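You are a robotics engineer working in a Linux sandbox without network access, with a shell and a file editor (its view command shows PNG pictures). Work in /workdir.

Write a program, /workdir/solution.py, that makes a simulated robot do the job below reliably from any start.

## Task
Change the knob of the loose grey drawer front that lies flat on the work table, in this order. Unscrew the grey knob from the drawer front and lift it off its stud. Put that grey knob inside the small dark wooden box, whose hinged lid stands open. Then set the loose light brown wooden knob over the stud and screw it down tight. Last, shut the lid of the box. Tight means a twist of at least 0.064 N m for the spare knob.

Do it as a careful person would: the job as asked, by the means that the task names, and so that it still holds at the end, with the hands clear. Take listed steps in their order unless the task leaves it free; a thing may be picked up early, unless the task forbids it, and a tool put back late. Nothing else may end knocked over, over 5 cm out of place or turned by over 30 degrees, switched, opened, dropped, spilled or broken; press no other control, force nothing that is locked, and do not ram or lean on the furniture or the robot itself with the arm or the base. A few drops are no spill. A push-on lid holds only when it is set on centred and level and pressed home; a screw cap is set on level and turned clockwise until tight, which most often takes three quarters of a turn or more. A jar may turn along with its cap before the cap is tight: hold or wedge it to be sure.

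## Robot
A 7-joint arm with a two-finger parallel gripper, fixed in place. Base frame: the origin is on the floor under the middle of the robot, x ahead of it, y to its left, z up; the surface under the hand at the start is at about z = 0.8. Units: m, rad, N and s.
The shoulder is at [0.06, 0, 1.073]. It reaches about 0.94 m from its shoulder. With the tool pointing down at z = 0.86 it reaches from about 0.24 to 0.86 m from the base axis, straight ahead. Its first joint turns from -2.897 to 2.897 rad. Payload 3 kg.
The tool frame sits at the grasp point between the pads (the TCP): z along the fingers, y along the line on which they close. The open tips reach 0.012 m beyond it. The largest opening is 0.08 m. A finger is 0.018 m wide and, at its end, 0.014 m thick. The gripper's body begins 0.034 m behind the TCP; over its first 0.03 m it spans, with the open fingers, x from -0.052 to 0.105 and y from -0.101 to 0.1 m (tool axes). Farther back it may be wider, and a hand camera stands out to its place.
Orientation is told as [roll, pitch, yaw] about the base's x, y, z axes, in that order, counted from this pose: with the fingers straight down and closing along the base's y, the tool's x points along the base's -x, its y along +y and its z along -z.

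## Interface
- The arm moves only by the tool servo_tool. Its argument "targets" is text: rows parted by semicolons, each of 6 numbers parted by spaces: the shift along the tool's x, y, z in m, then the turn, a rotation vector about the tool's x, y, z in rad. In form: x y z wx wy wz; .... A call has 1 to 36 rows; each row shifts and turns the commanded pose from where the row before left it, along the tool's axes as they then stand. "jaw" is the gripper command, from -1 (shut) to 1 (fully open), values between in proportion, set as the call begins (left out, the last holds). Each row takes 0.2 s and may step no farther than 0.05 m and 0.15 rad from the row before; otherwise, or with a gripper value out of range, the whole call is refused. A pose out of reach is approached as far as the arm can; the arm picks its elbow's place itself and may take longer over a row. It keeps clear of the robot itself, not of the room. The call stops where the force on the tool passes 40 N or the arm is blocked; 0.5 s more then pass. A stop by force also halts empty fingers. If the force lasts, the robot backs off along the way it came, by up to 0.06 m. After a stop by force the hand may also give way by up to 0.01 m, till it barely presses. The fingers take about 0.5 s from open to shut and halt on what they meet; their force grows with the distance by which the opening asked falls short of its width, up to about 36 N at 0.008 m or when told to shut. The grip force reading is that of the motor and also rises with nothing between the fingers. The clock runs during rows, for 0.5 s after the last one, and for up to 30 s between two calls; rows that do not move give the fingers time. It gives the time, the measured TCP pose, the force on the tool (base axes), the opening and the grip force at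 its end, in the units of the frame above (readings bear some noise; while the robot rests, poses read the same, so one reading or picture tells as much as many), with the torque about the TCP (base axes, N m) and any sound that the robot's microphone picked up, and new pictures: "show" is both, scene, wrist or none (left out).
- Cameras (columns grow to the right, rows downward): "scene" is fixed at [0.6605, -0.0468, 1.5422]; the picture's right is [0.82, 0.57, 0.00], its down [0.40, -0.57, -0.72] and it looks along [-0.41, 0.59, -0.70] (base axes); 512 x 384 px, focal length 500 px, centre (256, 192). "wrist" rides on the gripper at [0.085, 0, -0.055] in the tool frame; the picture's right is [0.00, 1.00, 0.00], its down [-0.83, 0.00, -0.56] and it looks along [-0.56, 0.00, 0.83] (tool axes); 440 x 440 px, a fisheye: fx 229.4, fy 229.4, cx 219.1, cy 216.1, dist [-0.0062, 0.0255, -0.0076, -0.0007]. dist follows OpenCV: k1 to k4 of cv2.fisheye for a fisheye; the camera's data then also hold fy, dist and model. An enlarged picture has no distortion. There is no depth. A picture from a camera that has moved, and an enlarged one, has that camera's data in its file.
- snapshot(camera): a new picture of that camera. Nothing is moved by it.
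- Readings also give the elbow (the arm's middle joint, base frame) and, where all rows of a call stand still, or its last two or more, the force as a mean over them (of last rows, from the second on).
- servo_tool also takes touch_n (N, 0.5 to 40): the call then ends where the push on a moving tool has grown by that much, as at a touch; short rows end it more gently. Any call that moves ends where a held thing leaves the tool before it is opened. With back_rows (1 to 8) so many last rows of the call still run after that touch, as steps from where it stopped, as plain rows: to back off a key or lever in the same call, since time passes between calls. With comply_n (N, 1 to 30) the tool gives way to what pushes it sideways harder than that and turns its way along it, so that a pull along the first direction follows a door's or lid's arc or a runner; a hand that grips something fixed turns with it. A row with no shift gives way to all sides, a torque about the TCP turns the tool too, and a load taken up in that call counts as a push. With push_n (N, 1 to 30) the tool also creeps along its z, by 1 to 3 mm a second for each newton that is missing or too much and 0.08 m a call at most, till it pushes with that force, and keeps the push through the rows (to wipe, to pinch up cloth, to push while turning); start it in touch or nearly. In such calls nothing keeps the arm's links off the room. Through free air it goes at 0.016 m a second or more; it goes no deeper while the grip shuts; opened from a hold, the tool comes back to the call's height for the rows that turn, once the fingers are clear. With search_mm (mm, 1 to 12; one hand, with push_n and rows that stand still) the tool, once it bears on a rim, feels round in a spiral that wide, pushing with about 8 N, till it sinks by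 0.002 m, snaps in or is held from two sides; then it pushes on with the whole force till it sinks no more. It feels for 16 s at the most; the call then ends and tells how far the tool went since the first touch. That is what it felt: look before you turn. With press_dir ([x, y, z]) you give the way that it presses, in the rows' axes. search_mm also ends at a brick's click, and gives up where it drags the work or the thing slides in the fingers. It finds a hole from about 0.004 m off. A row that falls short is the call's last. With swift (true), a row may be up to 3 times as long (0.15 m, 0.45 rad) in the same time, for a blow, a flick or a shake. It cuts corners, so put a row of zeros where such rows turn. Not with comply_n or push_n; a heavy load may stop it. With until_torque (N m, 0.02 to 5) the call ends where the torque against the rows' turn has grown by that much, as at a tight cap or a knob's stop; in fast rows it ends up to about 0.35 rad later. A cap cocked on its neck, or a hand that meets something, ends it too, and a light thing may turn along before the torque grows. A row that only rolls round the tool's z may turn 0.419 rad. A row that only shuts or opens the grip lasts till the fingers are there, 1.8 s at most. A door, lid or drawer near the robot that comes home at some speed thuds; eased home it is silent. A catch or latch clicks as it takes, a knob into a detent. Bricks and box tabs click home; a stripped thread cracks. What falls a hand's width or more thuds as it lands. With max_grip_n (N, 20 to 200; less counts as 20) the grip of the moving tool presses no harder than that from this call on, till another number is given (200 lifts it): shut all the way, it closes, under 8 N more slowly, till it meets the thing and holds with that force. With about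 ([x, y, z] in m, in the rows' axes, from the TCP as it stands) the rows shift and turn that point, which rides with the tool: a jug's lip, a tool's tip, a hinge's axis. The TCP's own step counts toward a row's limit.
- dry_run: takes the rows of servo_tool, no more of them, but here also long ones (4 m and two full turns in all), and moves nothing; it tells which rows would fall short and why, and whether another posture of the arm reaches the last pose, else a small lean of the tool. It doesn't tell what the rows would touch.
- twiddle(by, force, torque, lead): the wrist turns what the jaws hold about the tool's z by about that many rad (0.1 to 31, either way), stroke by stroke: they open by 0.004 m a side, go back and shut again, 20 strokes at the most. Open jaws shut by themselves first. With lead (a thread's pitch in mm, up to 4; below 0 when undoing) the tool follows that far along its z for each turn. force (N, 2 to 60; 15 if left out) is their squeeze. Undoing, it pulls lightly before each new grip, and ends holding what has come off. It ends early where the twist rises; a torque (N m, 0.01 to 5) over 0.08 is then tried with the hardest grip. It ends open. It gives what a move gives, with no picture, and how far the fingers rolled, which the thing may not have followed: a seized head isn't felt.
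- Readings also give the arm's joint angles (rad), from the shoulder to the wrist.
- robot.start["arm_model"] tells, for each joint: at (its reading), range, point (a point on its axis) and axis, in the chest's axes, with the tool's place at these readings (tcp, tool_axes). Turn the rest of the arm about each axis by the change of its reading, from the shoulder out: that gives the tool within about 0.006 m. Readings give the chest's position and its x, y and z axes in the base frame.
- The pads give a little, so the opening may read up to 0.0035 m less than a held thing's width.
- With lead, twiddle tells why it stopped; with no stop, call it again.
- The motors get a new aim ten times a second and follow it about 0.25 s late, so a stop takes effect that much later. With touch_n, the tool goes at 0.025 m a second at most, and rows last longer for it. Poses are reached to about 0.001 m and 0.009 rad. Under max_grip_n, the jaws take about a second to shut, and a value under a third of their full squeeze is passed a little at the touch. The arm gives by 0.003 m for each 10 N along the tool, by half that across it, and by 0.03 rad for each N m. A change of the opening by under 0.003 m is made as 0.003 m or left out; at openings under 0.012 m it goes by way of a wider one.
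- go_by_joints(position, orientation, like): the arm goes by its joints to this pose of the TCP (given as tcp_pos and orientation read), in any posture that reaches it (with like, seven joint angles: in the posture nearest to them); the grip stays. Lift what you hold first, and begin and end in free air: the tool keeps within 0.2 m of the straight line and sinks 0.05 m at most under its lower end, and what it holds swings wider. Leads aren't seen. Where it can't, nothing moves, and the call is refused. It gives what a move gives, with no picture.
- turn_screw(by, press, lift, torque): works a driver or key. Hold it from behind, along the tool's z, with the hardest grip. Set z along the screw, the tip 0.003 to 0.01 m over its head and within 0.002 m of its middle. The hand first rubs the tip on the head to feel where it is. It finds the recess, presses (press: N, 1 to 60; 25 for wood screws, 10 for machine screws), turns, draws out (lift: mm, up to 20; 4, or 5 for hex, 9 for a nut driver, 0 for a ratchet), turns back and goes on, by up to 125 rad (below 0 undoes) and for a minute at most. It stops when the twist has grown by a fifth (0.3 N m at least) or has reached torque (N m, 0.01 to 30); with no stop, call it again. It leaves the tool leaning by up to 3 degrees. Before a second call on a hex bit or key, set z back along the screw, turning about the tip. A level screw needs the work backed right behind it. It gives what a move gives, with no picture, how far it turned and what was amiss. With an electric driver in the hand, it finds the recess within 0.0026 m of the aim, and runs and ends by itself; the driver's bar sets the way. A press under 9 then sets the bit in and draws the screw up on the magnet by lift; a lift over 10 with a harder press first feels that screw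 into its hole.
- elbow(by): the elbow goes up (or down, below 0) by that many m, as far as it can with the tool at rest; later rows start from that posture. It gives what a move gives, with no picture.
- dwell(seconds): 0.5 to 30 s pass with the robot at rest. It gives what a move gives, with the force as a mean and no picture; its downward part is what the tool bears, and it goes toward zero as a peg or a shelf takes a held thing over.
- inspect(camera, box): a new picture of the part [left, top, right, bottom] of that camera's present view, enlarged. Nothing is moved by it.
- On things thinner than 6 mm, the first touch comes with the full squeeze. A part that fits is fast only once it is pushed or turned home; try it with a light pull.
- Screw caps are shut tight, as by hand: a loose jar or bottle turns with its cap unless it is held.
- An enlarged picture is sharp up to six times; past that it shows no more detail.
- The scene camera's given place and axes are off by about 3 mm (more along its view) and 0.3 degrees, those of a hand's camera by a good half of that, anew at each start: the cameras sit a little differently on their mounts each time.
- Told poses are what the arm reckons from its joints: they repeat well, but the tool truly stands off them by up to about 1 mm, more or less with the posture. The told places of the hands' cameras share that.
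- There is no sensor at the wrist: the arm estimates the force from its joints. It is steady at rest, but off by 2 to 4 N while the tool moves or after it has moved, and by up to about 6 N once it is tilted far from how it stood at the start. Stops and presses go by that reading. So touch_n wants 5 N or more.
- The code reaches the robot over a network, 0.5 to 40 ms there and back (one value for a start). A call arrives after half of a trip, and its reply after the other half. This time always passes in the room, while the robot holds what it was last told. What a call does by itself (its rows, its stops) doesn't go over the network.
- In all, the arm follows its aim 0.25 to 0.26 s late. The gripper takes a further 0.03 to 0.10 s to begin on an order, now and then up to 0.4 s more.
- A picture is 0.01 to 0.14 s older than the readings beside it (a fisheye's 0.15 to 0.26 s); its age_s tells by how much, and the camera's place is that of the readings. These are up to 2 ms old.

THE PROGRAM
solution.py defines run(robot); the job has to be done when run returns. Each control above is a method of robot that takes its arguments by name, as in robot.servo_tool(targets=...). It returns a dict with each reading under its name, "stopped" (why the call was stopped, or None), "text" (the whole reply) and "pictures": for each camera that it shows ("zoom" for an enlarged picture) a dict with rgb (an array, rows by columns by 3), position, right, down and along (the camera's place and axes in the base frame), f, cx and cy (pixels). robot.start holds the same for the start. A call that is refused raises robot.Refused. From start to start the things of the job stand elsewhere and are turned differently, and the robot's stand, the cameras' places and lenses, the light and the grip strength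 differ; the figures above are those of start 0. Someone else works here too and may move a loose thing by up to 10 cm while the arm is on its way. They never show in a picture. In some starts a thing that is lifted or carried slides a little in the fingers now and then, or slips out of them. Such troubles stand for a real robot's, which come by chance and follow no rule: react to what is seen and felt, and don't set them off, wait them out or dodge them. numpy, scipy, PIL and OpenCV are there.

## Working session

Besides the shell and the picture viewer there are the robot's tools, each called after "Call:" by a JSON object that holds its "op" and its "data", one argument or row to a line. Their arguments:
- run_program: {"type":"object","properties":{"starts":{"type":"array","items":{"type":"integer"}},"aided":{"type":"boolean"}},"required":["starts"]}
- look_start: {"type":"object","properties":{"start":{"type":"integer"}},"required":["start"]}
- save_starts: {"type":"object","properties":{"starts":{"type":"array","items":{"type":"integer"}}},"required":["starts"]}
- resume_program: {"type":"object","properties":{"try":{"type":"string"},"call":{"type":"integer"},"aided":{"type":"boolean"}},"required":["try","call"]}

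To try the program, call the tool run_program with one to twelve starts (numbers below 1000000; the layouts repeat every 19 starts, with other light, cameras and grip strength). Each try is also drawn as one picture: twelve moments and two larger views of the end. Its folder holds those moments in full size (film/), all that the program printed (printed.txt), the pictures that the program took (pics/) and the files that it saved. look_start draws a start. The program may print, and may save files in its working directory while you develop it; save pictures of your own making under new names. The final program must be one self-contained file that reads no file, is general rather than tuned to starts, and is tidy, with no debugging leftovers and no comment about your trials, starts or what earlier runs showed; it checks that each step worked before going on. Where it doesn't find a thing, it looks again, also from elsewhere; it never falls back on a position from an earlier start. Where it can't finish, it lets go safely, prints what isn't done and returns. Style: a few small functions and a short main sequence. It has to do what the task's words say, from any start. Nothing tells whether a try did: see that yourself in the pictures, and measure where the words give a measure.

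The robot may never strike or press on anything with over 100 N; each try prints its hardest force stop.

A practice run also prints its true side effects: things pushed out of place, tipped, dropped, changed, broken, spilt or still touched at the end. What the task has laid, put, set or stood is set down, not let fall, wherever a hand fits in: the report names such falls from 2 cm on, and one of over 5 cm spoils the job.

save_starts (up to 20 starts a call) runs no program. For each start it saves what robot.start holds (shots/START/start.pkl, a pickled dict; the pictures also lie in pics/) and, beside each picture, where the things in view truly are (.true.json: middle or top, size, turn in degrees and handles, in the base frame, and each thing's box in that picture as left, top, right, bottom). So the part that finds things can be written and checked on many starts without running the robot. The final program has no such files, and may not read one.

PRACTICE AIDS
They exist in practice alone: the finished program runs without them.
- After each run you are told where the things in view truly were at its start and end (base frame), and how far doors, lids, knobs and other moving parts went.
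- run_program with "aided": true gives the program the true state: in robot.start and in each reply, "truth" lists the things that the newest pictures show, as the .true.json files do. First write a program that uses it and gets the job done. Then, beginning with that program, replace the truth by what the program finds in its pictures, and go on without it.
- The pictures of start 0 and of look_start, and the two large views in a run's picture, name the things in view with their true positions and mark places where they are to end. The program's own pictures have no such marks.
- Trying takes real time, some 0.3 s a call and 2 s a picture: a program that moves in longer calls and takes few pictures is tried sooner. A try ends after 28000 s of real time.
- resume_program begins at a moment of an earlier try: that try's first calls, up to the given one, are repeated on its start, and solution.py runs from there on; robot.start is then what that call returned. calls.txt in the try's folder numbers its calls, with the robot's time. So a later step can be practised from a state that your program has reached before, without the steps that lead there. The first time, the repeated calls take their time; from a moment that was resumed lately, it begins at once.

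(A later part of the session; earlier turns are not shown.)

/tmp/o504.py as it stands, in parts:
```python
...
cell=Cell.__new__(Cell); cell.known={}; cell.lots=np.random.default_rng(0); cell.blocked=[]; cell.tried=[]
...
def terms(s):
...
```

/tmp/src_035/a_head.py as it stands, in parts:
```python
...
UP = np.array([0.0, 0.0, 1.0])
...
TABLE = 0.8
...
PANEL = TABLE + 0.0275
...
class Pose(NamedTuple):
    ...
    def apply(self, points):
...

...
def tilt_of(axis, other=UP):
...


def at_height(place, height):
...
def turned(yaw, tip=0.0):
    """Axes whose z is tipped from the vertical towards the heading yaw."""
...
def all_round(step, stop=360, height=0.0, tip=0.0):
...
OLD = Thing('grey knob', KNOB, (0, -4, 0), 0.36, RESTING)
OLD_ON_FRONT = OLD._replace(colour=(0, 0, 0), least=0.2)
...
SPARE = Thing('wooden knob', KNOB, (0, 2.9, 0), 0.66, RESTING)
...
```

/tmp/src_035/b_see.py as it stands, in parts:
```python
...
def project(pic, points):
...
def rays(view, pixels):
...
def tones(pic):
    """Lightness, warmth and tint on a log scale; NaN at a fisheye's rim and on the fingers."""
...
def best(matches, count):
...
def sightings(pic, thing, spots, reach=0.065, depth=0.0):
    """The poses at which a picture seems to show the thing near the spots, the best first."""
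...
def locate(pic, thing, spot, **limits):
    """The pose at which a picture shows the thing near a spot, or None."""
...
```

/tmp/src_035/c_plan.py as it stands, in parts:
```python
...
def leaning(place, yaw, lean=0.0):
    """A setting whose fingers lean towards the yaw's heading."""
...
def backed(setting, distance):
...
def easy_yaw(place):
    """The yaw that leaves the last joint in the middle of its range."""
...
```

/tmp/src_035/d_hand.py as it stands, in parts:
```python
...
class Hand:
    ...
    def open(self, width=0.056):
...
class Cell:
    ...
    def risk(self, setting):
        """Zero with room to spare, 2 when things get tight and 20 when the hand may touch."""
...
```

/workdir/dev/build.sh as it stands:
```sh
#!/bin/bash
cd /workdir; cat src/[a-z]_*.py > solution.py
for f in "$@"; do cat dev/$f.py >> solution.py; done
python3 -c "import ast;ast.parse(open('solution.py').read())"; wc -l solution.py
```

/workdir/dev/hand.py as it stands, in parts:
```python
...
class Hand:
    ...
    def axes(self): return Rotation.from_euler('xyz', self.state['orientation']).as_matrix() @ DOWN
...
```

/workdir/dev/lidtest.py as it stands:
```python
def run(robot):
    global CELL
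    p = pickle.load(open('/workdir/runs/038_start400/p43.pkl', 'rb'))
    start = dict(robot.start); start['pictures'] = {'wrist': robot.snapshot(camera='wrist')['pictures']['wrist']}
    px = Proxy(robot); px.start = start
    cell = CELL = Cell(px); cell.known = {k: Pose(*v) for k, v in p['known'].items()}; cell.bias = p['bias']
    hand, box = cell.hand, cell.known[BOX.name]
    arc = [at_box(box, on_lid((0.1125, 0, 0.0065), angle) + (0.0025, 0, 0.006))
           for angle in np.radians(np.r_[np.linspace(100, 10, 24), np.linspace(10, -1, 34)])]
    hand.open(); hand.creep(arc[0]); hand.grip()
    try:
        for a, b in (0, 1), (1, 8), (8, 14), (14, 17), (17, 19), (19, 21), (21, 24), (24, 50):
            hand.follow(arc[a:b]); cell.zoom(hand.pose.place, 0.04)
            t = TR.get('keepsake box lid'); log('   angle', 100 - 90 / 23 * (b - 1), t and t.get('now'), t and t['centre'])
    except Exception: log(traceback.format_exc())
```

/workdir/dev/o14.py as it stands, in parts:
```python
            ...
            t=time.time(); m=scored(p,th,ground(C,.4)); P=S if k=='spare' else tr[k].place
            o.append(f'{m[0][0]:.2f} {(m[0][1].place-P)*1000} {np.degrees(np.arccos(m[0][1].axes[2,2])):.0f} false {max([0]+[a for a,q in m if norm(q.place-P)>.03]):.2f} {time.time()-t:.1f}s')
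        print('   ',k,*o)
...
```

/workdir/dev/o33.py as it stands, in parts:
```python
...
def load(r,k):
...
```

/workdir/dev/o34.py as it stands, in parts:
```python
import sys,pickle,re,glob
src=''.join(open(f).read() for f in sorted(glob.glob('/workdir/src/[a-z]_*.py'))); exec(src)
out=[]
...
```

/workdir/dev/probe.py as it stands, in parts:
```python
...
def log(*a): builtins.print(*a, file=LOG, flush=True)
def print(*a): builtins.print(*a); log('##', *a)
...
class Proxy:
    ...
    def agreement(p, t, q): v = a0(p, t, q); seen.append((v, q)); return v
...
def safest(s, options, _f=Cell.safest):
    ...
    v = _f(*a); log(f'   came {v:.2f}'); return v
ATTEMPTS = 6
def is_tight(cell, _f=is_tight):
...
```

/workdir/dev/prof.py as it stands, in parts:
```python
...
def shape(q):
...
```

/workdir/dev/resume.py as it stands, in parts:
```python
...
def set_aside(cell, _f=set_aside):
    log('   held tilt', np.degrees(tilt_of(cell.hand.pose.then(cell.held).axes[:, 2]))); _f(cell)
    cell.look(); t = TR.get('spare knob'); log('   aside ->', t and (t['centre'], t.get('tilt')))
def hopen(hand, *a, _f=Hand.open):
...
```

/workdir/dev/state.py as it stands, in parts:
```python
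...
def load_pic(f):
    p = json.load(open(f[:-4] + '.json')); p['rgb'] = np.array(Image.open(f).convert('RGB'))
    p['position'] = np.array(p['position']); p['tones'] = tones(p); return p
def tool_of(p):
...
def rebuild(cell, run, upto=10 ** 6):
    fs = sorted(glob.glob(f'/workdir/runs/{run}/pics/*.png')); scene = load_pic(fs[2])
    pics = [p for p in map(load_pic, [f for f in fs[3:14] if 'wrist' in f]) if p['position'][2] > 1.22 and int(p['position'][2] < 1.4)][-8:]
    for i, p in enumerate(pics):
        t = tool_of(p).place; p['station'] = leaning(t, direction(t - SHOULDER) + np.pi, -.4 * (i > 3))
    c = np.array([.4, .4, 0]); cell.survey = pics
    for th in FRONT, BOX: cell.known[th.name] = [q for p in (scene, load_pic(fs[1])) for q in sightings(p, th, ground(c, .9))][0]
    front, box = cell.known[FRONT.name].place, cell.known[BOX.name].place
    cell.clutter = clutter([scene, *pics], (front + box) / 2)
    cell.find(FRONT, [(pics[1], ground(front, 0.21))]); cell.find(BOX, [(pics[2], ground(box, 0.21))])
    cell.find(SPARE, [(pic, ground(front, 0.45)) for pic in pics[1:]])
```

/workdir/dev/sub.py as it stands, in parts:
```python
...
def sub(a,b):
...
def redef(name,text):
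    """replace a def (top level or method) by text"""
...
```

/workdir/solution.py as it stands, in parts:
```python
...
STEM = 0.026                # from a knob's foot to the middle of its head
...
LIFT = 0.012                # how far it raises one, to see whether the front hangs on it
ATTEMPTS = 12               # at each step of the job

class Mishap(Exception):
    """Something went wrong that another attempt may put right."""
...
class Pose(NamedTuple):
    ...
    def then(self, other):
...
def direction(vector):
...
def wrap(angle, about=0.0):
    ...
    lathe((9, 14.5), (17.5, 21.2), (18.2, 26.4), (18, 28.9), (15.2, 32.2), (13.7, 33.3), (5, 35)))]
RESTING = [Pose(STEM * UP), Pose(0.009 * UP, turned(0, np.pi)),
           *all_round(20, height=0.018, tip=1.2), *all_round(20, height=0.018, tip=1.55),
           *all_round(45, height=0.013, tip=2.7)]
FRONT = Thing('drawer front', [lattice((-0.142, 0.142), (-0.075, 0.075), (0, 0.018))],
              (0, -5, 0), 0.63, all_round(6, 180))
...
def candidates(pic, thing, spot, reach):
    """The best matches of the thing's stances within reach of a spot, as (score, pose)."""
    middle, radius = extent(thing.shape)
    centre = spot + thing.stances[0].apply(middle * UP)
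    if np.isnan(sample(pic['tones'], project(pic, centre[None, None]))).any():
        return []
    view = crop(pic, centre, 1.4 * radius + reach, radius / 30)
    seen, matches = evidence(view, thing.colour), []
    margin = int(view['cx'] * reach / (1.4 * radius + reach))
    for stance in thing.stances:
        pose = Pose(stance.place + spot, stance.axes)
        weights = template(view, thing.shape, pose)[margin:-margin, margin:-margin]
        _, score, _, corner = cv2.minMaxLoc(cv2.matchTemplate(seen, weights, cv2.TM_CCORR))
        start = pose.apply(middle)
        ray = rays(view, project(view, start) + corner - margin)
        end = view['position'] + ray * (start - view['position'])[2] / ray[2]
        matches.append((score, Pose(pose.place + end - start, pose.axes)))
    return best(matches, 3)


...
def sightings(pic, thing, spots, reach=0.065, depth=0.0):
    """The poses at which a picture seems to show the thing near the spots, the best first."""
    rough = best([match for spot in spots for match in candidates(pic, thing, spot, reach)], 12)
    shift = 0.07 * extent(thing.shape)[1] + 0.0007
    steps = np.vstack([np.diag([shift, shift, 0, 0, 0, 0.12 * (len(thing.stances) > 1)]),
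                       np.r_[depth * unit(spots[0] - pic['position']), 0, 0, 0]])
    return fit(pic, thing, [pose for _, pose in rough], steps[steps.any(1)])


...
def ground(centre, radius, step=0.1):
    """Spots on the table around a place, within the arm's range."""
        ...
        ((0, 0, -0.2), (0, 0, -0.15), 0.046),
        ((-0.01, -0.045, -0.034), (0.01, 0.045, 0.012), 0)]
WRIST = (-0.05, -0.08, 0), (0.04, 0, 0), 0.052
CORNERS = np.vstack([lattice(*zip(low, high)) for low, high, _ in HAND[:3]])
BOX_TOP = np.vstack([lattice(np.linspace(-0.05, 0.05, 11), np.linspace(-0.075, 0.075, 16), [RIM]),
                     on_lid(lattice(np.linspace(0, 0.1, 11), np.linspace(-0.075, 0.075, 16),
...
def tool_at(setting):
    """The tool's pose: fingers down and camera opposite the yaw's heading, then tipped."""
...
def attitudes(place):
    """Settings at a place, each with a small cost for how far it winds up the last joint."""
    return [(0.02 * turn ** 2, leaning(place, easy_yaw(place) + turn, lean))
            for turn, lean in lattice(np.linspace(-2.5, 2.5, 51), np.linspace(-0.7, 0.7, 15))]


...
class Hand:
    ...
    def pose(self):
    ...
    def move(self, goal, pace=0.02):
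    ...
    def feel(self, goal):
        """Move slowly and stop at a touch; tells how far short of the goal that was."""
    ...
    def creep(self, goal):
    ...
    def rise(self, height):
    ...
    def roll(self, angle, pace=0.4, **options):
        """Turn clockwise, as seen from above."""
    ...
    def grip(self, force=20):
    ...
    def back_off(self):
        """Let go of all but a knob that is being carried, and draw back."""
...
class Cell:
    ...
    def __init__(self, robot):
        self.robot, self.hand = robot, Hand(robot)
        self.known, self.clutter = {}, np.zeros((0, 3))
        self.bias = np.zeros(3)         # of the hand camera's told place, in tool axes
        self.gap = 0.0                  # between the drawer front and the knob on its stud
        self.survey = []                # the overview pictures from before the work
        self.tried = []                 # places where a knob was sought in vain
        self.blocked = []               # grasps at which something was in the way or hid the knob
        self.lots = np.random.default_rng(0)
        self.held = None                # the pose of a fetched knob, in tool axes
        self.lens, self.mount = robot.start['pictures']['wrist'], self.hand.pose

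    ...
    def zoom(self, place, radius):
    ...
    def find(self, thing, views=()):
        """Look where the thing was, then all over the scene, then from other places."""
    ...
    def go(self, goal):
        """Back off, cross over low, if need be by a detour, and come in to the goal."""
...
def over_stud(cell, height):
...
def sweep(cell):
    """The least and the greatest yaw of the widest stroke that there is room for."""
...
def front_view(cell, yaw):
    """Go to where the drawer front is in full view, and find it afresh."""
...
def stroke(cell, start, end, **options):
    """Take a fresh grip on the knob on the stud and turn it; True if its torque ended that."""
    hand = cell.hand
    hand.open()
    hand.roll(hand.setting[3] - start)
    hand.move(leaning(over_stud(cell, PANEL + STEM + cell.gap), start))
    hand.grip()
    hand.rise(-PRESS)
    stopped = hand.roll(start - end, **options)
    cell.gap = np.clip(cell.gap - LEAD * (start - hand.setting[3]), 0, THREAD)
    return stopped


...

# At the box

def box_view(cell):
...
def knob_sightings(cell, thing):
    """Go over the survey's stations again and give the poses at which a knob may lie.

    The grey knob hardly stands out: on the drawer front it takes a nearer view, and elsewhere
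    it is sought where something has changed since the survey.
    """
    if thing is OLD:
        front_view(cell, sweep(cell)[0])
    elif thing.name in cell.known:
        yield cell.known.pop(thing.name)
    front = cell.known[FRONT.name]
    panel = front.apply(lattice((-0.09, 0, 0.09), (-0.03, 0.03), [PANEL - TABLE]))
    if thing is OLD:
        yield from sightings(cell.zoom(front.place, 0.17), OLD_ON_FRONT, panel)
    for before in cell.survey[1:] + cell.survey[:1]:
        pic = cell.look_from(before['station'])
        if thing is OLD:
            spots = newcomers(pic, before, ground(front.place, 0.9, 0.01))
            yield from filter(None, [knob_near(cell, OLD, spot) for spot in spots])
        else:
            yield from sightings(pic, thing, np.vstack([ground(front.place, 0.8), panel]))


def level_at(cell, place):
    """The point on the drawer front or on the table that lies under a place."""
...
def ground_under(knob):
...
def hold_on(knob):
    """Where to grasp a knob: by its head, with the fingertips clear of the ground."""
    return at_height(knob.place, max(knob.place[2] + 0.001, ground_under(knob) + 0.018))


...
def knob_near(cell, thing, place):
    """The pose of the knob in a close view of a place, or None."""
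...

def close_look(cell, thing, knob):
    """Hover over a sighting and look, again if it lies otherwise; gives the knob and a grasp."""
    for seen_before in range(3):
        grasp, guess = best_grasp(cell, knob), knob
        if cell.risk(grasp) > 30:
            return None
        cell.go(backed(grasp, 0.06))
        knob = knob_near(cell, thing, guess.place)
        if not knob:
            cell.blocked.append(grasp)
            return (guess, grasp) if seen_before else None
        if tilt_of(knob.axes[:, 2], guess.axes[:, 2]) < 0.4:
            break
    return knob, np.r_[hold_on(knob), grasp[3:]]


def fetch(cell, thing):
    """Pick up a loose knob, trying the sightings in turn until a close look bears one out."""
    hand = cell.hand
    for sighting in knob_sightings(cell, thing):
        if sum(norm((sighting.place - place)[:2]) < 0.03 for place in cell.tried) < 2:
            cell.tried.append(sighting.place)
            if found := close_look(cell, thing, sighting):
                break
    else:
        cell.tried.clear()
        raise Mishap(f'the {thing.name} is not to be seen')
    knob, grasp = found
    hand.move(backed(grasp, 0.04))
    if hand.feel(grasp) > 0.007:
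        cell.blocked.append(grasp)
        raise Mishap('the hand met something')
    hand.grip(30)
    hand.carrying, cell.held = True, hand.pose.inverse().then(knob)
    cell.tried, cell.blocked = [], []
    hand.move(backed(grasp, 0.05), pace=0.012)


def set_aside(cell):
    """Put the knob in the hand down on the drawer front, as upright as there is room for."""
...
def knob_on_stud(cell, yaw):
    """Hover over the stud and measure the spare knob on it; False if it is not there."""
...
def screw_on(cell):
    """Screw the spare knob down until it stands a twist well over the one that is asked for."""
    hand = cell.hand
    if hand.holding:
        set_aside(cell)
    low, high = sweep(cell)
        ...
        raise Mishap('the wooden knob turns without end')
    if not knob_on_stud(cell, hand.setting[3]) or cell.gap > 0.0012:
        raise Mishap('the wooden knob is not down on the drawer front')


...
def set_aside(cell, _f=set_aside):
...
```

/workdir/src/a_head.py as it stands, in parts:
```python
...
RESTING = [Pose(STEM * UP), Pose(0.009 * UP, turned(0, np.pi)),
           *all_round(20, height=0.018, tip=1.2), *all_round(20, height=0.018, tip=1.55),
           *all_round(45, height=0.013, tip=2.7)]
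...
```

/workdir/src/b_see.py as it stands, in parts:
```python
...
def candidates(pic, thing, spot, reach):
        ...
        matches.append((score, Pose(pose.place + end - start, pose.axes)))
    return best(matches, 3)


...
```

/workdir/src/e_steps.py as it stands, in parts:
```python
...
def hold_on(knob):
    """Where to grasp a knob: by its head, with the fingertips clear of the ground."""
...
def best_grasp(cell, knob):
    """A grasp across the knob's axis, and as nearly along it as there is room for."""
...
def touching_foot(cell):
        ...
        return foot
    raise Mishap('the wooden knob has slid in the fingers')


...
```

```bash
cd /workdir; cat > /tmp/o504b.py <<'EOF'
exec(open('/tmp/o504.py').read().split("for sx in")[0])
import pickle
p=pickle.load(open('/workdir/runs/042_start504/p10.pkl','rb')); p['tones']=tones(p)
cell.known={k:Pose(*v) for k,v in p['known'].items()}; print(cell.known.keys())
k=locate(p,SPARE,np.array([.25,.68,PANEL]),reach=.025); print(k.place*1000,np.degrees(tilt_of(k.axes[:,2])), hold_on(k)*1000)
g=best_grasp(cell,k); print(g,terms(g))
P=hold_on(k)
for lean in -.8,-.7,-.6,-.5,-.3,.3,.5,.6,.7,.8:
    o=[(max(cell.risk(s),cell.risk(backed(s,.06))),s) for t in np.linspace(-2.5,2.5,51) for s in [leaning(P,easy_yaw(P)+t,lean)]]
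    r,s=min(o,key=lambda a:a[0]); print(lean,round(r,2),round(s[3]-easy_yaw(P),1),terms(s),terms(backed(s,.06)))
EOF
python3 /tmp/o504b.py; grep "plan" runs/042_start504/log.txt | sed -n 12,22p; cat dev/torture.py
```

```text
dict_keys(['drawer front', 'box'])
[242.46 681.33 836.5 ] 179.99999914622634 [242.46 681.33 845.5 ]
[ 0.24  0.68  0.85  2.36 -0.21 -0.21] [0.   0.   0.   0.   0.   0.37]
-0.8 1.17 -2.1 [0.67 0.   0.   0.   0.   0.62] [0.54 0.   0.   0.   0.   0.  ]
-0.7 1.55 -2.1 [0.37 0.   0.   0.   0.   0.88] [0.04 0.   0.   0.   0.   0.  ]
-0.6 0.68 0.2 [0.21 0.   0.   0.   0.   0.66] [0.27 0.   0.44 0.   0.   0.  ]
-0.5 0.36 0.2 [0.11 0.   0.   0.   0.   0.52] [0. 0. 0. 0. 0. 0.]
-0.3 0.16 0.2 [0.   0.   0.   0.   0.   0.37] [0. 0. 0. 0. 0. 0.]
0.3 0.96 -1.3 [0.   0.   0.   0.   0.   0.77] [0. 0. 0. 0. 0. 0.]
0.5 2.06 -1.8 [0.   0.   0.   0.   0.   1.01] [0. 0. 0. 0. 0. 0.]
0.6 4.93 -1.2 [0.   0.   0.   0.   0.   1.33] [0. 0. 0. 0. 0. 0.]
0.7 26.39 1.2 [0.   1.2  0.   0.   0.   2.08] [0.   0.   1.63 0.   0.   0.  ]
0.8 196.78 1.2 [0.22 2.47 0.23 0.   0.   3.45] [0.12 0.   3.48 0.   0.   0.  ]
   plan 3 risk 0.00 top 0.902 to [ 0.2   0.67  0.9   0.07  0.04 -0.5 ] 0.5s
   plan 13 risk 0.00 top 0.899 to [ 0.23  0.68  0.89  0.07  0.04 -0.5 ] 0.0s
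   plan 25 risk 0.00 top 0.854 to [ 0.28  0.63  0.85  4.38 -0.    0.  ] 0.0s
   plan 42 risk 0.00 top 1.040 to [0.28 0.63 1.04 4.38 0.   0.  ] 0.1s
   plan 8 risk 0.00 top 1.251 to [0.32 0.56 1.25 4.28 0.   0.  ] 0.0s
   plan 2 risk 0.00 top 0.914 to [0.25 0.68 0.91 1.95 0.   0.  ] 0.0s
   plan 34 risk 0.00 top 1.251 to [0.25 0.68 0.91 1.95 0.   0.  ] 0.0s
   plan 2 risk 0.15 top 0.903 to [ 0.23  0.69  0.9   2.36 -0.21 -0.21] 0.9s
   plan 8 risk 0.00 top 0.915 to [ 0.23  0.69  0.9   2.36 -0.21 -0.21] 0.0s
   plan 3 risk 0.20 top 0.897 to [ 0.22  0.64  0.9   1.27  0.57 -0.18] 0.5s
   plan 23 risk 0.00 top 0.900 to [ 0.23  0.67  0.89  1.27  0.57 -0.18] 0.1s
# ---- forced drops, practice only
DROPS = {'stow': 5, 'screw_on': 2}
def follow(s, way, _f=Hand.follow, **options):
    rng = np.random.default_rng(int(s.state['t'] * 100))
    if s.holding and not options and norm((way[-1] - way[0])[:2]) > .12 and DROPS.get(STEP) and (STEP == 'stow' or tilt_of(CELL.held.axes[:, 2], -UP) < .35):
        DROPS[STEP] -= 1
        run = np.r_[0, norm(np.diff(np.array(way)[:, :2], axis=0), axis=1).cumsum()]
        k = max(1, int(np.searchsorted(run, run[-1] * rng.uniform(.02, .25 if STEP == 'stow' and DROPS[STEP] > 2 else .7))))
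        _f(s, way[:k])
        s.run([np.r_[0, 0, 0, rng.uniform(-.06, .06, 2), 0]] * 3)
        s.run([np.r_[(way[k] - way[k - 1])[:3] @ s.pose.axes * .8, 0, 0, 0]], jaw=.3)
        s.run([STILL], jaw=-1)
        raise Mishap(f'forced slip at {s.pose.place * 1000}')
    return _f(s, way, **options)
Hand.follow = follow
def attempt(cell, step, _f=attempt):
    global STEP
    STEP = step.__name__; return _f(cell, step)
```

```bash
cd /workdir; python3 - <<'EOF'
import glob,re,numpy as np
D=[]
for r in sorted(glob.glob('runs/03[368]_start*')):
    try: L=open(r+'/log.txt').read().split('\n')
    except: continue
    for i,l in enumerate(L):
        if 'until_torque' in l and 'stopped' not in l:
            T=lambda s: float(re.search(r' T (-?[\d.]+)',s)[1]); D.append((T(L[i-1]),T(l)))
D=np.array(D); print(len(D))
for k in 1,.7,.5,.3,0:
    d=D[:,1]-k*D[:,0]; print(k,d.std().round(3),np.percentile(d,[0,.5,2,10,50,90,98,100]).round(2))
EOF
cat > /tmp/o510b.py <<'EOF'
import sys,time; sys.path.insert(0,'/workdir')
exec(''.join(open(f).read() for f in sorted(__import__('glob').glob('/workdir/src/[a-z]_*.py'))).replace("best(matches, 3)","best(matches, 12)").replace("*all_round(20, height=0.018, tip=1.55),","*all_round(30, height=0.014, tip=2.43),")); exec(open('/workdir/dev/state.py').read())
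np.set_printoptions(precision=3,suppress=True,linewidth=200)
R='041_start510'
P=lambda n: load_pic(glob.glob(f'/workdir/runs/{R}/pics/{n:03d}_*.png')[0])
for n in 244,281,326,376,380,409,412,457,460,463,594,597:
    p=P(n); r=rays(p,np.array([p['rgb'].shape[1]/2,p['rgb'].shape[0]/2])); c=p['position']+r*(0.82-p['position'][2])/r[2]; c[2]=TABLE
    t=time.time(); ss=sightings(p,OLD,[c],reach=.025)
    print(n,f'{time.time()-t:.1f}s',[(round(agreement(p,OLD,s),2),round(np.degrees(tilt_of(s.axes[:,2]))),round(1000*norm(s.place-(.408,.461,.826)))) for s in ss])
EOF
python3 /tmp/o510b.py
```

```text
610
1 0.091 [-0.36 -0.31 -0.22 -0.13 -0.01  0.09  0.16  0.2 ]
0.7 0.083 [-0.33 -0.25 -0.2  -0.11 -0.    0.09  0.16  0.2 ]
0.5 0.082 [-0.32 -0.24 -0.18 -0.1   0.    0.1   0.16  0.21]
0.3 0.085 [-0.3  -0.24 -0.18 -0.1   0.    0.11  0.17  0.22]
0 0.095 [-0.33 -0.26 -0.19 -0.1   0.01  0.13  0.21  0.25]
244 0.5s [(0.7, 0, 4), (0.64, 155, 16), (0.64, 155, 16), (0.61, 139, 15), (0.58, 139, 15), (0.57, 155, 16), (0.57, 155, 16), (0.54, 139, 15), (0.53, 139, 15), (0.46, 180, 20), (0.45, 155, 16), (0.45, 139, 15)]
281 0.5s [(0.64, 155, 15), (0.63, 155, 15), (0.6, 155, 15), (0.58, 0, 2), (0.56, 139, 14), (0.56, 139, 14), (0.56, 180, 19), (0.56, 139, 14), (0.53, 139, 14), (0.53, 155, 15), (0.49, 139, 14), (0.48, 155, 15)]
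326 0.4s []
376 0.5s []
380 0.5s []
409 0.5s [(0.42, 155, 342)]
412 0.5s [(0.38, 155, 339), (0.36, 139, 342)]
457 0.4s [(0.42, 69, 324), (0.39, 139, 317), (0.38, 155, 316), (0.38, 0, 320), (0.38, 155, 316), (0.36, 155, 323)]
460 0.4s [(0.42, 155, 317), (0.39, 0, 322)]
463 0.4s [(0.42, 0, 323), (0.39, 155, 322), (0.38, 155, 322), (0.38, 155, 303), (0.37, 69, 322)]
594 0.4s [(0.4, 69, 319), (0.36, 139, 315)]
597 0.4s [(0.4, 155, 313), (0.37, 155, 311), (0.36, 139, 296)]
```

```bash
cd /workdir; python3 - <<'EOF'
import glob,re,pickle,sys,numpy as np
from multiprocessing import Pool
src=''.join(open(f).read() for f in sorted(glob.glob('/workdir/src/[a-z]_*.py'))).replace("best(matches, 3)","best(matches, 12)").replace("*all_round(20, height=0.018, tip=1.55),","*all_round(30, height=0.014, tip=2.43),")
exec(src)
def job(f):
    p=pickle.load(open(f,'rb')); p['tones']=tones(p); out=[]
    if p.get('model')=='fisheye' or 'known' not in p or 'drawer front' not in p['known']: return out
    ax=Rotation.from_euler('xyz',p['ori']).as_matrix()@turned(0,np.pi); p['position']=np.array(p['position'])-ax@p.get('bias',np.zeros(3))
    for name,th in ('wooden knob',OLD),('spare knob',SPARE):
        t=p['truth'].get(name)
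        if not t: continue
        c=np.array(t['centre']); fr=Pose(*p['known']['drawer front'])
        px=project(p,c); h,w=p['rgb'].shape[:2]
        d=norm(c-p['position'])
        if not (.25*w<px[0]<.75*w and .25*h<px[1]<.75*h) or norm((c-fr.place)[:2])<.012 or not .11<d<.2 or c[2]>.85: continue
        if 'keepsake box' in p['truth'] and norm((c-p['truth']['keepsake box']['centre'])[:2])<.05: continue
        lv=at_height(c+(.006,-.006,0),PANEL if c[2]>.838 else TABLE)
        th=OLD_ON_FRONT if th is OLD and lv[2]>TABLE else th
        ss=sightings(p,th._replace(least=0),[lv],reach=.025)
        L=[(round(agreement(p,th,s),2),round(np.degrees(tilt_of(s.axes[:,2]))),round(1000*norm(s.apply(-.0085*UP)-c))) for s in ss]
        right=[l for l in L if abs(l[1]-t['tilt'])<6 and l[2]<7]
        out.append((name,lv[2],f,t['tilt'],L[:1],right[:1]))
    return out
fs=[f for f in sorted(glob.glob('runs/0[2-4]*_start*/p*.pkl'))]
with Pool(8) as P: R=[o for r in P.map(job,fs,chunksize=20) for o in r]
pickle.dump(R,open('/tmp/knobs.pkl','wb'))
for name in 'wooden knob','spare knob':
  for lv in TABLE,PANEL:
    Q=[r for r in R if r[0]==name and r[1]==lv]; print(name,lv,len(Q),'top right',sum(r[4]==r[5] for r in Q),'right listed',sum(bool(r[5]) for r in Q), np.percentile([r[5][0][0] for r in Q if r[5]] or [0],[0,5,25,50]))
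    for r in [r for r in Q if r[4]!=r[5]][:14]: print('   ',r[2:])
EOF
nproc
```

```text
wooden knob 0.8 41 top right 14 right listed 15 [0.18  0.369 0.47  0.51 ]
    ('runs/025_start3/p117.pkl', 67, [(0.4, 69, 46)], [])
    ('runs/025_start3/p134.pkl', 67, [(0.36, 69, 53)], [])
    ('runs/025_start3/p151.pkl', 67, [(0.4, 139, 51)], [])
    ('runs/025_start3/p152.pkl', 67, [(0.38, 155, 51)], [])
    ('runs/025_start3/p169.pkl', 67, [(0.39, 155, 53)], [])
    ('runs/025_start3/p173.pkl', 67, [(0.22, 139, 44)], [])
    ('runs/025_start3/p203.pkl', 67, [(0.32, 69, 50)], [])
    ('runs/025_start3/p204.pkl', 67, [(0.26, 139, 45)], [])
    ('runs/025_start3/p54.pkl', 67, [(0.35, 69, 49)], [])
    ('runs/025_start3/p88.pkl', 67, [(0.39, 155, 52)], [])
    ('runs/025_start3/p89.pkl', 67, [(0.36, 69, 53)], [])
    ('runs/025_start3/p91.pkl', 67, [(0.18, 69, 45)], [])
    ('runs/027_start3/p103.pkl', 67, [(0.22, 69, 38)], [])
    ('runs/027_start3/p108.pkl', 67, [(0.22, 69, 22)], [])
wooden knob 0.8275 4 top right 2 right listed 2 [0.25  0.253 0.265 0.28 ]
    ('runs/021_start18/p25.pkl', 180, [(0.25, 180, 8)], [])
    ('runs/024_start18/p16.pkl', 180, [(0.27, 180, 7)], [])
spare knob 0.8 135 top right 133 right listed 135 [0.78 0.83 0.86 0.88]
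    ('runs/025_start101/p40.pkl', 0, [(0.81, 155, 4)], [(0.81, 0, 2)])
    ('runs/025_start3/p30.pkl', 0, [(0.85, 155, 4)], [(0.85, 0, 1)])
spare knob 0.8275 26 top right 24 right listed 26 [0.76   0.77   0.8125 0.94  ]
    ('runs/042_start504/p05.pkl', 180, [(0.82, 155, 5)], [(0.8, 180, 1)])
    ('runs/042_start504/p06.pkl', 180, [(0.87, 155, 5)], [(0.77, 180, 5)])
2
```

```bash
cd /workdir; cp -r src /tmp/src_041; python3 - <<'EOF'
import sys; sys.path.insert(0,'/workdir/dev')
from sub import *
sub("""RESTING = [Pose(STEM * UP), Pose(0.009 * UP, turned(0, np.pi)),
           *all_round(20, height=0.018, tip=1.2), *all_round(20, height=0.018, tip=1.55),
           *all_round(45, height=0.013, tip=2.7)]""",
"""RESTING = [Pose(STEM * UP), Pose(0.009 * UP, turned(0, np.pi)),
           *all_round(20, height=0.018, tip=1.18), *all_round(30, height=0.014, tip=2.43),
           *all_round(45, height=0.012, tip=2.7)]""")
sub("ATTEMPTS = 12 ","ATTEMPTS = 20 ")
sub("""    \"\"\"The best matches of the thing's stances within reach of a spot, as (score, pose).\"\"\"""",
    """    \"\"\"The best match of each of the thing's stances within reach of a spot, as (score, pose).\"\"\"""")
sub("    return best(matches, 3)\n","    return matches\n")
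sub("""    rough = best([match for spot in spots for match in candidates(pic, thing, spot, reach)], 12)
""","""    each = max(3, 12 // len(spots))
    rough = best([match for spot in spots
                  for match in best(candidates(pic, thing, spot, reach), each)], 12)
""")
sub("((-0.01, -0.045, -0.034), (0.01, 0.045, 0.012), 0)]","((-0.002, -0.037, -0.034), (0.002, 0.037, 0.004), 0.008)]")
sub("np.linspace(-0.7, 0.7, 15))]","np.linspace(-0.8, 0.8, 17))]")
sub("ground_under(knob) + 0.018))","ground_under(knob) + 0.019))")
sub("""            yield from filter(None, [knob_near(cell, OLD, spot) for spot in spots])
""","""            yield from [knob for spot in spots for _, knob in knobs_near(cell, OLD, spot)[:1]]
""")
redef('best_grasp','''def best_grasp(cell, knob, viewed=()):
    """A grasp across the knob's axis, and as nearly along it as there is room for.

    It keeps the hand camera away from the sides from which the knob has been viewed already.
    """
    options, sides = [], [tool_at(grasp).axes @ TO_CAMERA for grasp in viewed]
    for cost, setting in attitudes(hold_on(knob)):
        axes = tool_at(setting).axes
        axis = knob.axes[:, 2] @ axes
        cost += min(30 * axis[1] ** 2, 1.5) + 0.5 * tilt_of(-axis) + 0.15 * tilt_of(-axis) ** 3
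        cost += 4 * sum(max(0, 0.7 - tilt_of(axes @ TO_CAMERA, side)) for side in sides)
        cost += 4 * sum(norm((setting - other) * (20, 20, 20, 1, 2, 2)) < 0.7
                        for other in cell.blocked)
        options.append((cost, [setting, backed(setting, 0.06)]))
    return cell.safest(options)[0]
''')
redef('knob_near','''def knobs_near(cell, thing, place):
    """The knob's matches in a close view of a place, as (score, pose), the best first."""
    pic, level = cell.zoom(place, 0.055), level_at(cell, place)
    if thing is OLD and level[2] > TABLE:
        thing = OLD_ON_FRONT
    knobs = sightings(pic, thing, [level], reach=0.025)
    return [(agreement(pic, thing, knob), knob) for knob in knobs
            if thing is SPARE or agreement(pic, SPARE, knob) < 0.38]


def mismatch(knob, other):
    return norm(knob.place - other.place) / 0.02 + tilt_of(knob.axes[:, 2], other.axes[:, 2])
''')
redef('close_look','''def close_look(cell, thing, knob):
    """View a sighting from one side after another until a pose is borne out, or give None.

    From a single side, and most of all end on, different stances look much alike.
    """
    viewed, earlier = [], []
    while len(viewed) < (4 if earlier else 2):
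        viewed.append(best_grasp(cell, knob, viewed))
        if cell.risk(viewed[-1]) > 30:
            return None
        cell.go(backed(viewed[-1], 0.06))
        guess, matches = knob, knobs_near(cell, thing, knob.place)
        if matches:
            knob = max(matches, key=lambda match: match[0] + max(
                [score - mismatch(pose, match[1]) for score, pose in earlier], default=0))[1]
            if mismatch(knob, guess) < 0.5:
                return knob
            earlier += matches
    return None
''')
sub("""            if found := close_look(cell, thing, sighting):
                break
""","""            if knob := close_look(cell, thing, sighting):
                break
""")
sub("""    knob, grasp = found
    hand.move(backed(grasp, 0.04))
""","""    grasp = best_grasp(cell, knob)
    cell.go(backed(grasp, 0.06))
    hand.move(backed(grasp, 0.04))
""")
sub("        self.blocked = []               # grasps at which something was in the way or hid the knob\n",
    "        self.blocked = []               # grasps at which something was in the way\n")
sub("""    hand.open()
    hand.move(backed(hand.setting, 0.06))
""","""    hand.open()
    cell.known[SPARE.name] = hand.pose.then(cell.held)
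    hand.move(backed(hand.setting, 0.06))
""")
sub("WRIST = (-0.05, -0.08, 0), (0.04, 0, 0), 0.052\n","WRIST = (-0.05, -0.08, 0), (0.04, 0, 0), 0.052\nTO_CAMERA = np.array([0.6, 0, -0.8])    # from a thing over which the hand hovers\n")
sub("""    if not knob_on_stud(cell, hand.setting[3]) or cell.gap > 0.0012:
        raise Mishap('the wooden knob is not down on the drawer front')
""","""    front_view(cell, low)
    if not knob_on_stud(cell, low) or cell.gap > 0.0012:
        raise Mishap('the wooden knob is not down on the drawer front')
    turn = wrap(2 * (cell.front_yaw - direction(cell.known[FRONT.name].axes[:, 0])), 2.2) / 2
    if abs(turn) > 0.3:
        turn_front(cell, *np.clip((low + high + np.array([-turn, turn])) / 2, low, high))
        raise Mishap('the drawer front had turned along with the knob')
""")
sub("""# At the box
""","""def turn_front(cell, start, end):
    \"\"\"Lift the drawer front by its knob, turn it and set it down.\"\"\"
    hand = cell.hand
    cell.go(leaning(over_stud(cell, 0.905), start))
    hand.creep(leaning(over_stud(cell, PANEL + STEM), start))
    hand.grip(30)
    hand.rise(LIFT)
    hand.roll(start - end, pace=0.08)
    hand.feel(leaning(over_stud(cell, PANEL + STEM), end))
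    hand.open()


# At the box
""")
sub("""    cell.find(FRONT, [(pics[1], ground(front, 0.21))])
""","""    cell.front_yaw = direction(cell.find(FRONT, [(pics[1], ground(front, 0.21))]).axes[:, 0])
""")
sub("        self.survey = []                # the overview pictures from before the work\n",
"        self.survey = []                # the overview pictures from before the work\n        self.front_yaw = 0.0            # how the drawer front lay then\n")
EOF
sed -i 's/^ATTEMPTS = 6$/ATTEMPTS = 10/' dev/probe.py
sed -i 's/    cell.find(FRONT, \[(pics\[1\], ground(front, 0.21))\]); /    cell.front_yaw = direction(cell.find(FRONT, [(pics[1], ground(front, 0.21))]).axes[:, 0]); /' dev/state.py
dev/build.sh; awk 'length>100' solution.py; python3 -m pyflakes solution.py 2>/dev/null
dev/build.sh probe state resume; cat >> solution.py <<'EOF'
RUN='041_start504'
SCRIPT='''
hand.back_off(); cell.known.pop(SPARE.name)
for _ in range(8):
    try:
        if hand.holding: set_aside(cell)
        front_view(cell, sweep(cell)[1]); fetch(cell, SPARE)
        if tilt_of(cell.held.axes[:, 2], -UP) < 0.35: break
    except Mishap as m: log('##', m)
    hand.back_off()
'''
EOF
```

```text
1177 solution.py
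1286 solution.py
```

Call:
{"op": "resume_program", "data": {
  "try": "041_start504",
  "call": 321,
  "aided": true
}}

```text
start 504: the program ran to its end; ended at 769 s after 69 calls; force stops 0; side effects: knob is still touched; picture: runs/044_start504/film.png
truly, at the start (base frame, m): spare drawer front middle [0.286, 0.619, 0.82], turned 135.0 degrees; wooden knob middle [0.286, 0.619, 0.845], turned 135.0 degrees; keepsake box middle [0.389, 0.375, 0.837], turned 122.0 degrees; keepsake box lid middle [0.333, 0.339, 0.925], turned to 100.0 degrees (shut 0.0, open 100.0)
truly, at the end (base frame, m): spare drawer front middle [0.283, 0.624, 0.82], turned 137.0 degrees; wooden knob middle [0.412, 0.371, 0.826], turned -34.0 degrees; keepsake box middle [0.389, 0.375, 0.837], turned 122.0 degrees; keepsake box lid middle [0.333, 0.339, 0.925], turned to 100.0 degrees (shut 0.0, open 100.0); spare knob middle [0.231, 0.68, 0.895], turned 180.0 degrees; cleaning sponge middle [0.325, 0.806, 0.816]; desk fan speed dial middle [0.421, 0.908, 0.847], turned to 0.0 degrees (shut 0.0, open 120.0); pressing mat middle [0.074, 0.937, 0.806], turned 45.0 degrees; linen dresser mat middle [0.074, 0.939, 0.813], its own corners [[0.079, 0.704, 0.815], [0.292, 0.91, 0.813], [0.072, 1.152, 0.815], [-0.141, 0.947, 0.813]], 100% lying open; linen spray bottle trigger middle [0.53, 0.742, 0.98], turned to -0.0 degrees (shut 0.0, open 20.0); linen spray bottle middle [0.552, 0.764, 0.912], turned 45.0 degrees; desk fan middle [0.47, 0.958, 0.999], turned -45.0 degrees
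truly, parts that move: keepsake box lid turns from 0 (shut) to 100 (open) degrees: 100 at the start, 100 to 100 on the way, 100 at the end; linen spray bottle trigger turns from 0 (shut) to 20 (open) degrees: -0 at the start, -0 to -0 on the way, -0 at the end; desk fan speed dial turns from 0 (shut) to 120 (open) degrees: 0 at the start, 0 to 0 on the way, 0 at the end; desk fan vanes turns from 0 (shut) to 180 (open) degrees: 0 at the start, 0 to 0 on the way, 0 at the end
```

```bash
cd /workdir; ls src dev old; cat runs/044_start504/log.txt | tail -60
```

```text
dev:
base.py
build.sh
col.py
e1.py
e2.py
e3.py
e4.py
e5.py
e6.py
e7.py
e8.py
exp.py
hand.py
hm.py
lg.sh
lidtest.py
lifttest.py
marg.py
meas.py
mont.py
mp.py
ms.py
o1.py
o10.py
o11.py
o12.py
o13.py
o14.py
o15.py
o16.py
o17.py
o18.py
o19.py
o2.py
o20.py
o21.py
o22.py
o23.py
o24.py
o25.py
o26.py
o27.py
o28.py
o29.py
o3.py
o30.py
o31.py
o32.py
o33.py
o34.py
o4.py
o5.py
o6.py
o7.py
o8.py
o9.py
off.py
probe.py
prof.py
q1.py
quick.py
reach.py
resume.py
s1.py
see0.py
short.py
state.py
sub.py
t1.py
t2.py
torture.py

old:
solution_035.py
solution_041.py
src015

src:
a_head.py
b_see.py
c_plan.py
d_hand.py
e_steps.py
old_c_plan.txt
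   plan 2 risk 0.31 top 0.901 to [ 0.3   0.66  0.9   0.99 -0.33  0.22] 0.2s
   plan 35 risk 0.00 top 1.251 to [ 0.3   0.66  0.9   0.99 -0.33  0.22] 0.1s
 34 t694 n36  [0.2954, 0.6619, 0.9] [0.004, 0.402, 0.983] F [2.6, 1.8, 1.1]  T -0.08 w 0.0556 q7 -0.03  
 35 t696 n3  [0.2963, 0.6628, 0.9016] [-0.003, 0.398, 0.989] F [2.5, -1.0, -0.3]  T -0.16 w 0.0556 q7 -0.033  
 36 pic p07 zoom
   see spare NONE 0.65/0.00 err -1.0 3.8 0.3 tilt 68/67
   plan 2 risk 0.38 top 0.903 to [ 0.29  0.66  0.9   4.19 -0.26  0.15] 0.1s
   plan 34 risk 0.00 top 0.903 to [ 0.29  0.66  0.9   4.19 -0.26  0.15] 0.2s
 37 t704 n35  [0.2926, 0.6577, 0.9033] [-0.003, -0.302, -2.1] F [1.2, 0.5, -1.2]  T -0.16 w 0.0556 q7 -3.199  
 38 t705 n3  [0.2925, 0.6577, 0.9034] [-0.003, -0.302, -2.1] F [1.0, 0.1, -1.5]  T -0.13 w 0.0556 q7 -3.199  
 39 pic p08 zoom
   see spare OK 0.96/0.00 err 0.5 -0.7 0.3 tilt 68/67
   plan 2 risk 0.11 top 0.904 to [ 0.27  0.63  0.9   0.89  0.23 -0.19] 0.0s
   plan 32 risk 0.00 top 0.904 to [ 0.27  0.63  0.9   0.89  0.23 -0.19] 0.1s
 40 t713 n33  [0.271, 0.6253, 0.9029] [-0.004, -0.302, 0.888] F [2.5, -0.4, 2.9]  T 0.1 w 0.0556 q7 -0.295  
 41 t714 n3  [0.2711, 0.6253, 0.9042] [-0.004, -0.3, 0.889] F [2.0, -0.6, 3.1]  T 0.14 w 0.0556 q7 -0.295  
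 42 pic p09 zoom
   see spare OK 0.76/0.00 err 0.5 2.1 0.3 tilt 68/67
   plan 2 risk 0.15 top 0.902 to [ 0.3   0.66  0.9   0.89 -0.31  0.25] 0.1s
   plan 7 risk 0.00 top 0.904 to [ 0.3   0.66  0.9   0.89 -0.31  0.25] 0.0s
 43 t717 n8  [0.2975, 0.6602, 0.9017] [0.007, 0.394, 0.892] F [2.3, 1.0, -1.1]  T -0.08 w 0.0556 q7 0.007  
 44 t718 n3  [0.2977, 0.6602, 0.9018] [0.003, 0.401, 0.89] F [2.4, 1.5, 0.3]  T -0.09 w 0.0556 q7 0.016  
 45 t720 n4  [0.2919, 0.6538, 0.8834] [-0.002, 0.403, 0.882] F [1.6, 0.7, 0.1]  T -0.12 w 0.0556 q7 -0.005  
 46 t722 n12 {'touch_n': 7} [0.2832, 0.6424, 0.8461] [-0.003, 0.403, 0.889] F [3.1, -1.6, 1.5]  T -0.11 w 0.0556 q7 -0.052  
 47 t724 n1 {'jaw': -1, 'max_grip_n': 30} [0.2833, 0.6423, 0.8458] [-0.003, 0.403, 0.889] F [3.26, -1.25, 1.31] M T -0.14 w 0.035 q7 -0.054  
 48 t726 n7  [0.2946, 0.6567, 0.8931] [0.001, 0.393, 0.885] F [2.1, -0.4, -0.1]  T -0.08 w 0.0348 q7 -0.005  
 49 t728 n3  [0.2945, 0.6567, 0.893] [0.001, 0.393, 0.885] F [2.14, -0.34, 0.0] M T -0.07 w 0.0348 q7 -0.005  
 50 t729 n3  [0.2959, 0.659, 0.9003] [0.001, 0.393, 0.885] F [0.7, 1.0, -2.0]  T -0.13 w 0.0348 q7 0.005  
   held tilt 67.0408930763715
   plan 3 risk 0.00 top 0.901 to [ 0.21  0.64  0.9   1.07  0.61 -0.34] 0.3s
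   plan 10 risk 0.00 top 0.900 to [ 0.23  0.68  0.9   1.07  0.61 -0.34] 0.0s
 51 t732 n11  [0.2332, 0.6763, 0.8952] [-0.003, -0.696, 1.075] F [3.2, 1.2, -0.3]  T 0.35 w 0.0348 q7 -0.784  
 52 t733 n3  [0.2322, 0.6764, 0.8951] [0.002, -0.703, 1.071] F [2.6, 0.6, 0.9]  T 0.28 w 0.0348 q7 -0.801  
 53 t736 n18 {'touch_n': 7} [0.232, 0.6777, 0.857] [0.002, -0.703, 1.071] F [1.5, -0.9, 3.0]  T 0.23 w 0.0348 q7 -0.88  stopped in row 14: the force on the tool changed by as much as was asked; the commanded pose now lies on the row's line, as far along as the tool got
   release tilt 4
 54 t737 n1 {'jaw': 0.3999999999999999} [0.2319, 0.6777, 0.857] [0.002, -0.703, 1.071] F [1.6, -0.58, 1.97] M T 0.23 w 0.056 q7 -0.88  
 55 t739 n6  [0.2142, 0.6429, 0.9022] [0.002, -0.703, 1.071] F [2.9, -0.7, 0.8]  T 0.36 w 0.056 q7 -0.934  
   MOVED spare knob [0.277, 0.634, 0.842] 147.0 -> [0.231, 0.68, 0.845] 179.0 0 None
 56 pic p10 wrist
   aside -> ([0.231, 0.68, 0.845], 0)
   plan 25 risk 0.00 top 0.854 to [ 0.28  0.63  0.85  4.18 -0.    0.  ] 0.1s
   plan 27 risk 0.00 top 1.040 to [0.28 0.63 1.04 4.18 0.   0.  ] 0.1s
 57 t746 n28  [0.2833, 0.6298, 1.0403] [0.004, -0.003, -2.108] F [1.7, 0.6, 0.6]  T 0.1 w 0.056 q7 -3.142  
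 58 t747 n3  [0.283, 0.6288, 1.0405] [0.0, 0.004, -2.099] F [1.2, -0.7, -0.6]  T -0.05 w 0.056 q7 -3.15  
 59 pic p11 wrist
   see front OK 0.79/0.43 err 1.5 3.7 0.0
   plan 2 risk 0.00 top 0.917 to [ 0.24  0.68  0.92  0.87 -0.08  0.06] 0.0s
   plan 32 risk 0.00 top 1.040 to [ 0.24  0.68  0.92  0.87 -0.08  0.06] 0.1s
 60 t756 n33  [0.2356, 0.6823, 0.9158] [0.0, 0.106, 0.864] F [2.6, -0.4, 1.5]  T -0.06 w 0.056 q7 0.031  
 61 t757 n3  [0.2361, 0.6822, 0.9173] [0.007, 0.099, 0.88] F [2.3, -0.1, -0.5]  T -0.08 w 0.056 q7 0.012  
 62 pic p12 zoom
   see spare OK 0.80/0.00 err -1.4 4.3 0.0 tilt 0/0
   plan 2 risk 0.00 top 0.915 to [0.23 0.68 0.91 1.98 0.   0.  ] 0.0s
   plan 12 risk 0.00 top 0.917 to [0.23 0.68 0.91 1.98 0.   0.  ] 0.0s
 63 t761 n13  [0.2291, 0.6839, 0.9146] [-0.005, 0.007, 1.974] F [2.5, -0.4, 0.0]  T 0.06 w 0.056 q7 -1.03  
 64 t762 n3  [0.2295, 0.6853, 0.9147] [0.004, 0.003, 1.974] F [1.9, -1.0, -0.8]  T 0.02 w 0.056 q7 -1.031  
 65 t764 n4  [0.2301, 0.6842, 0.8936] [0.0, -0.005, 1.983] F [1.4, 1.0, -1.3]  T 0.04 w 0.056 q7 -1.056  
 66 t766 n12 {'touch_n': 7} [0.2298, 0.6844, 0.8551] [0.0, -0.005, 1.974] F [1.6, 0.4, 2.3]  T 0.15 w 0.056 q7 -1.065  
 67 t767 n1 {'jaw': -1, 'max_grip_n': 30} [0.2298, 0.6844, 0.8551] [0.0, -0.005, 1.974] F [1.59, 0.44, 2.38] M T 0.14 w 0.0348 q7 -1.065  
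 68 t769 n7  [0.2291, 0.684, 0.9046] [0.004, 0.001, 1.983] F [1.6, -0.4, 0.9]  T 0.01 w 0.0348 q7 -1.051  
```

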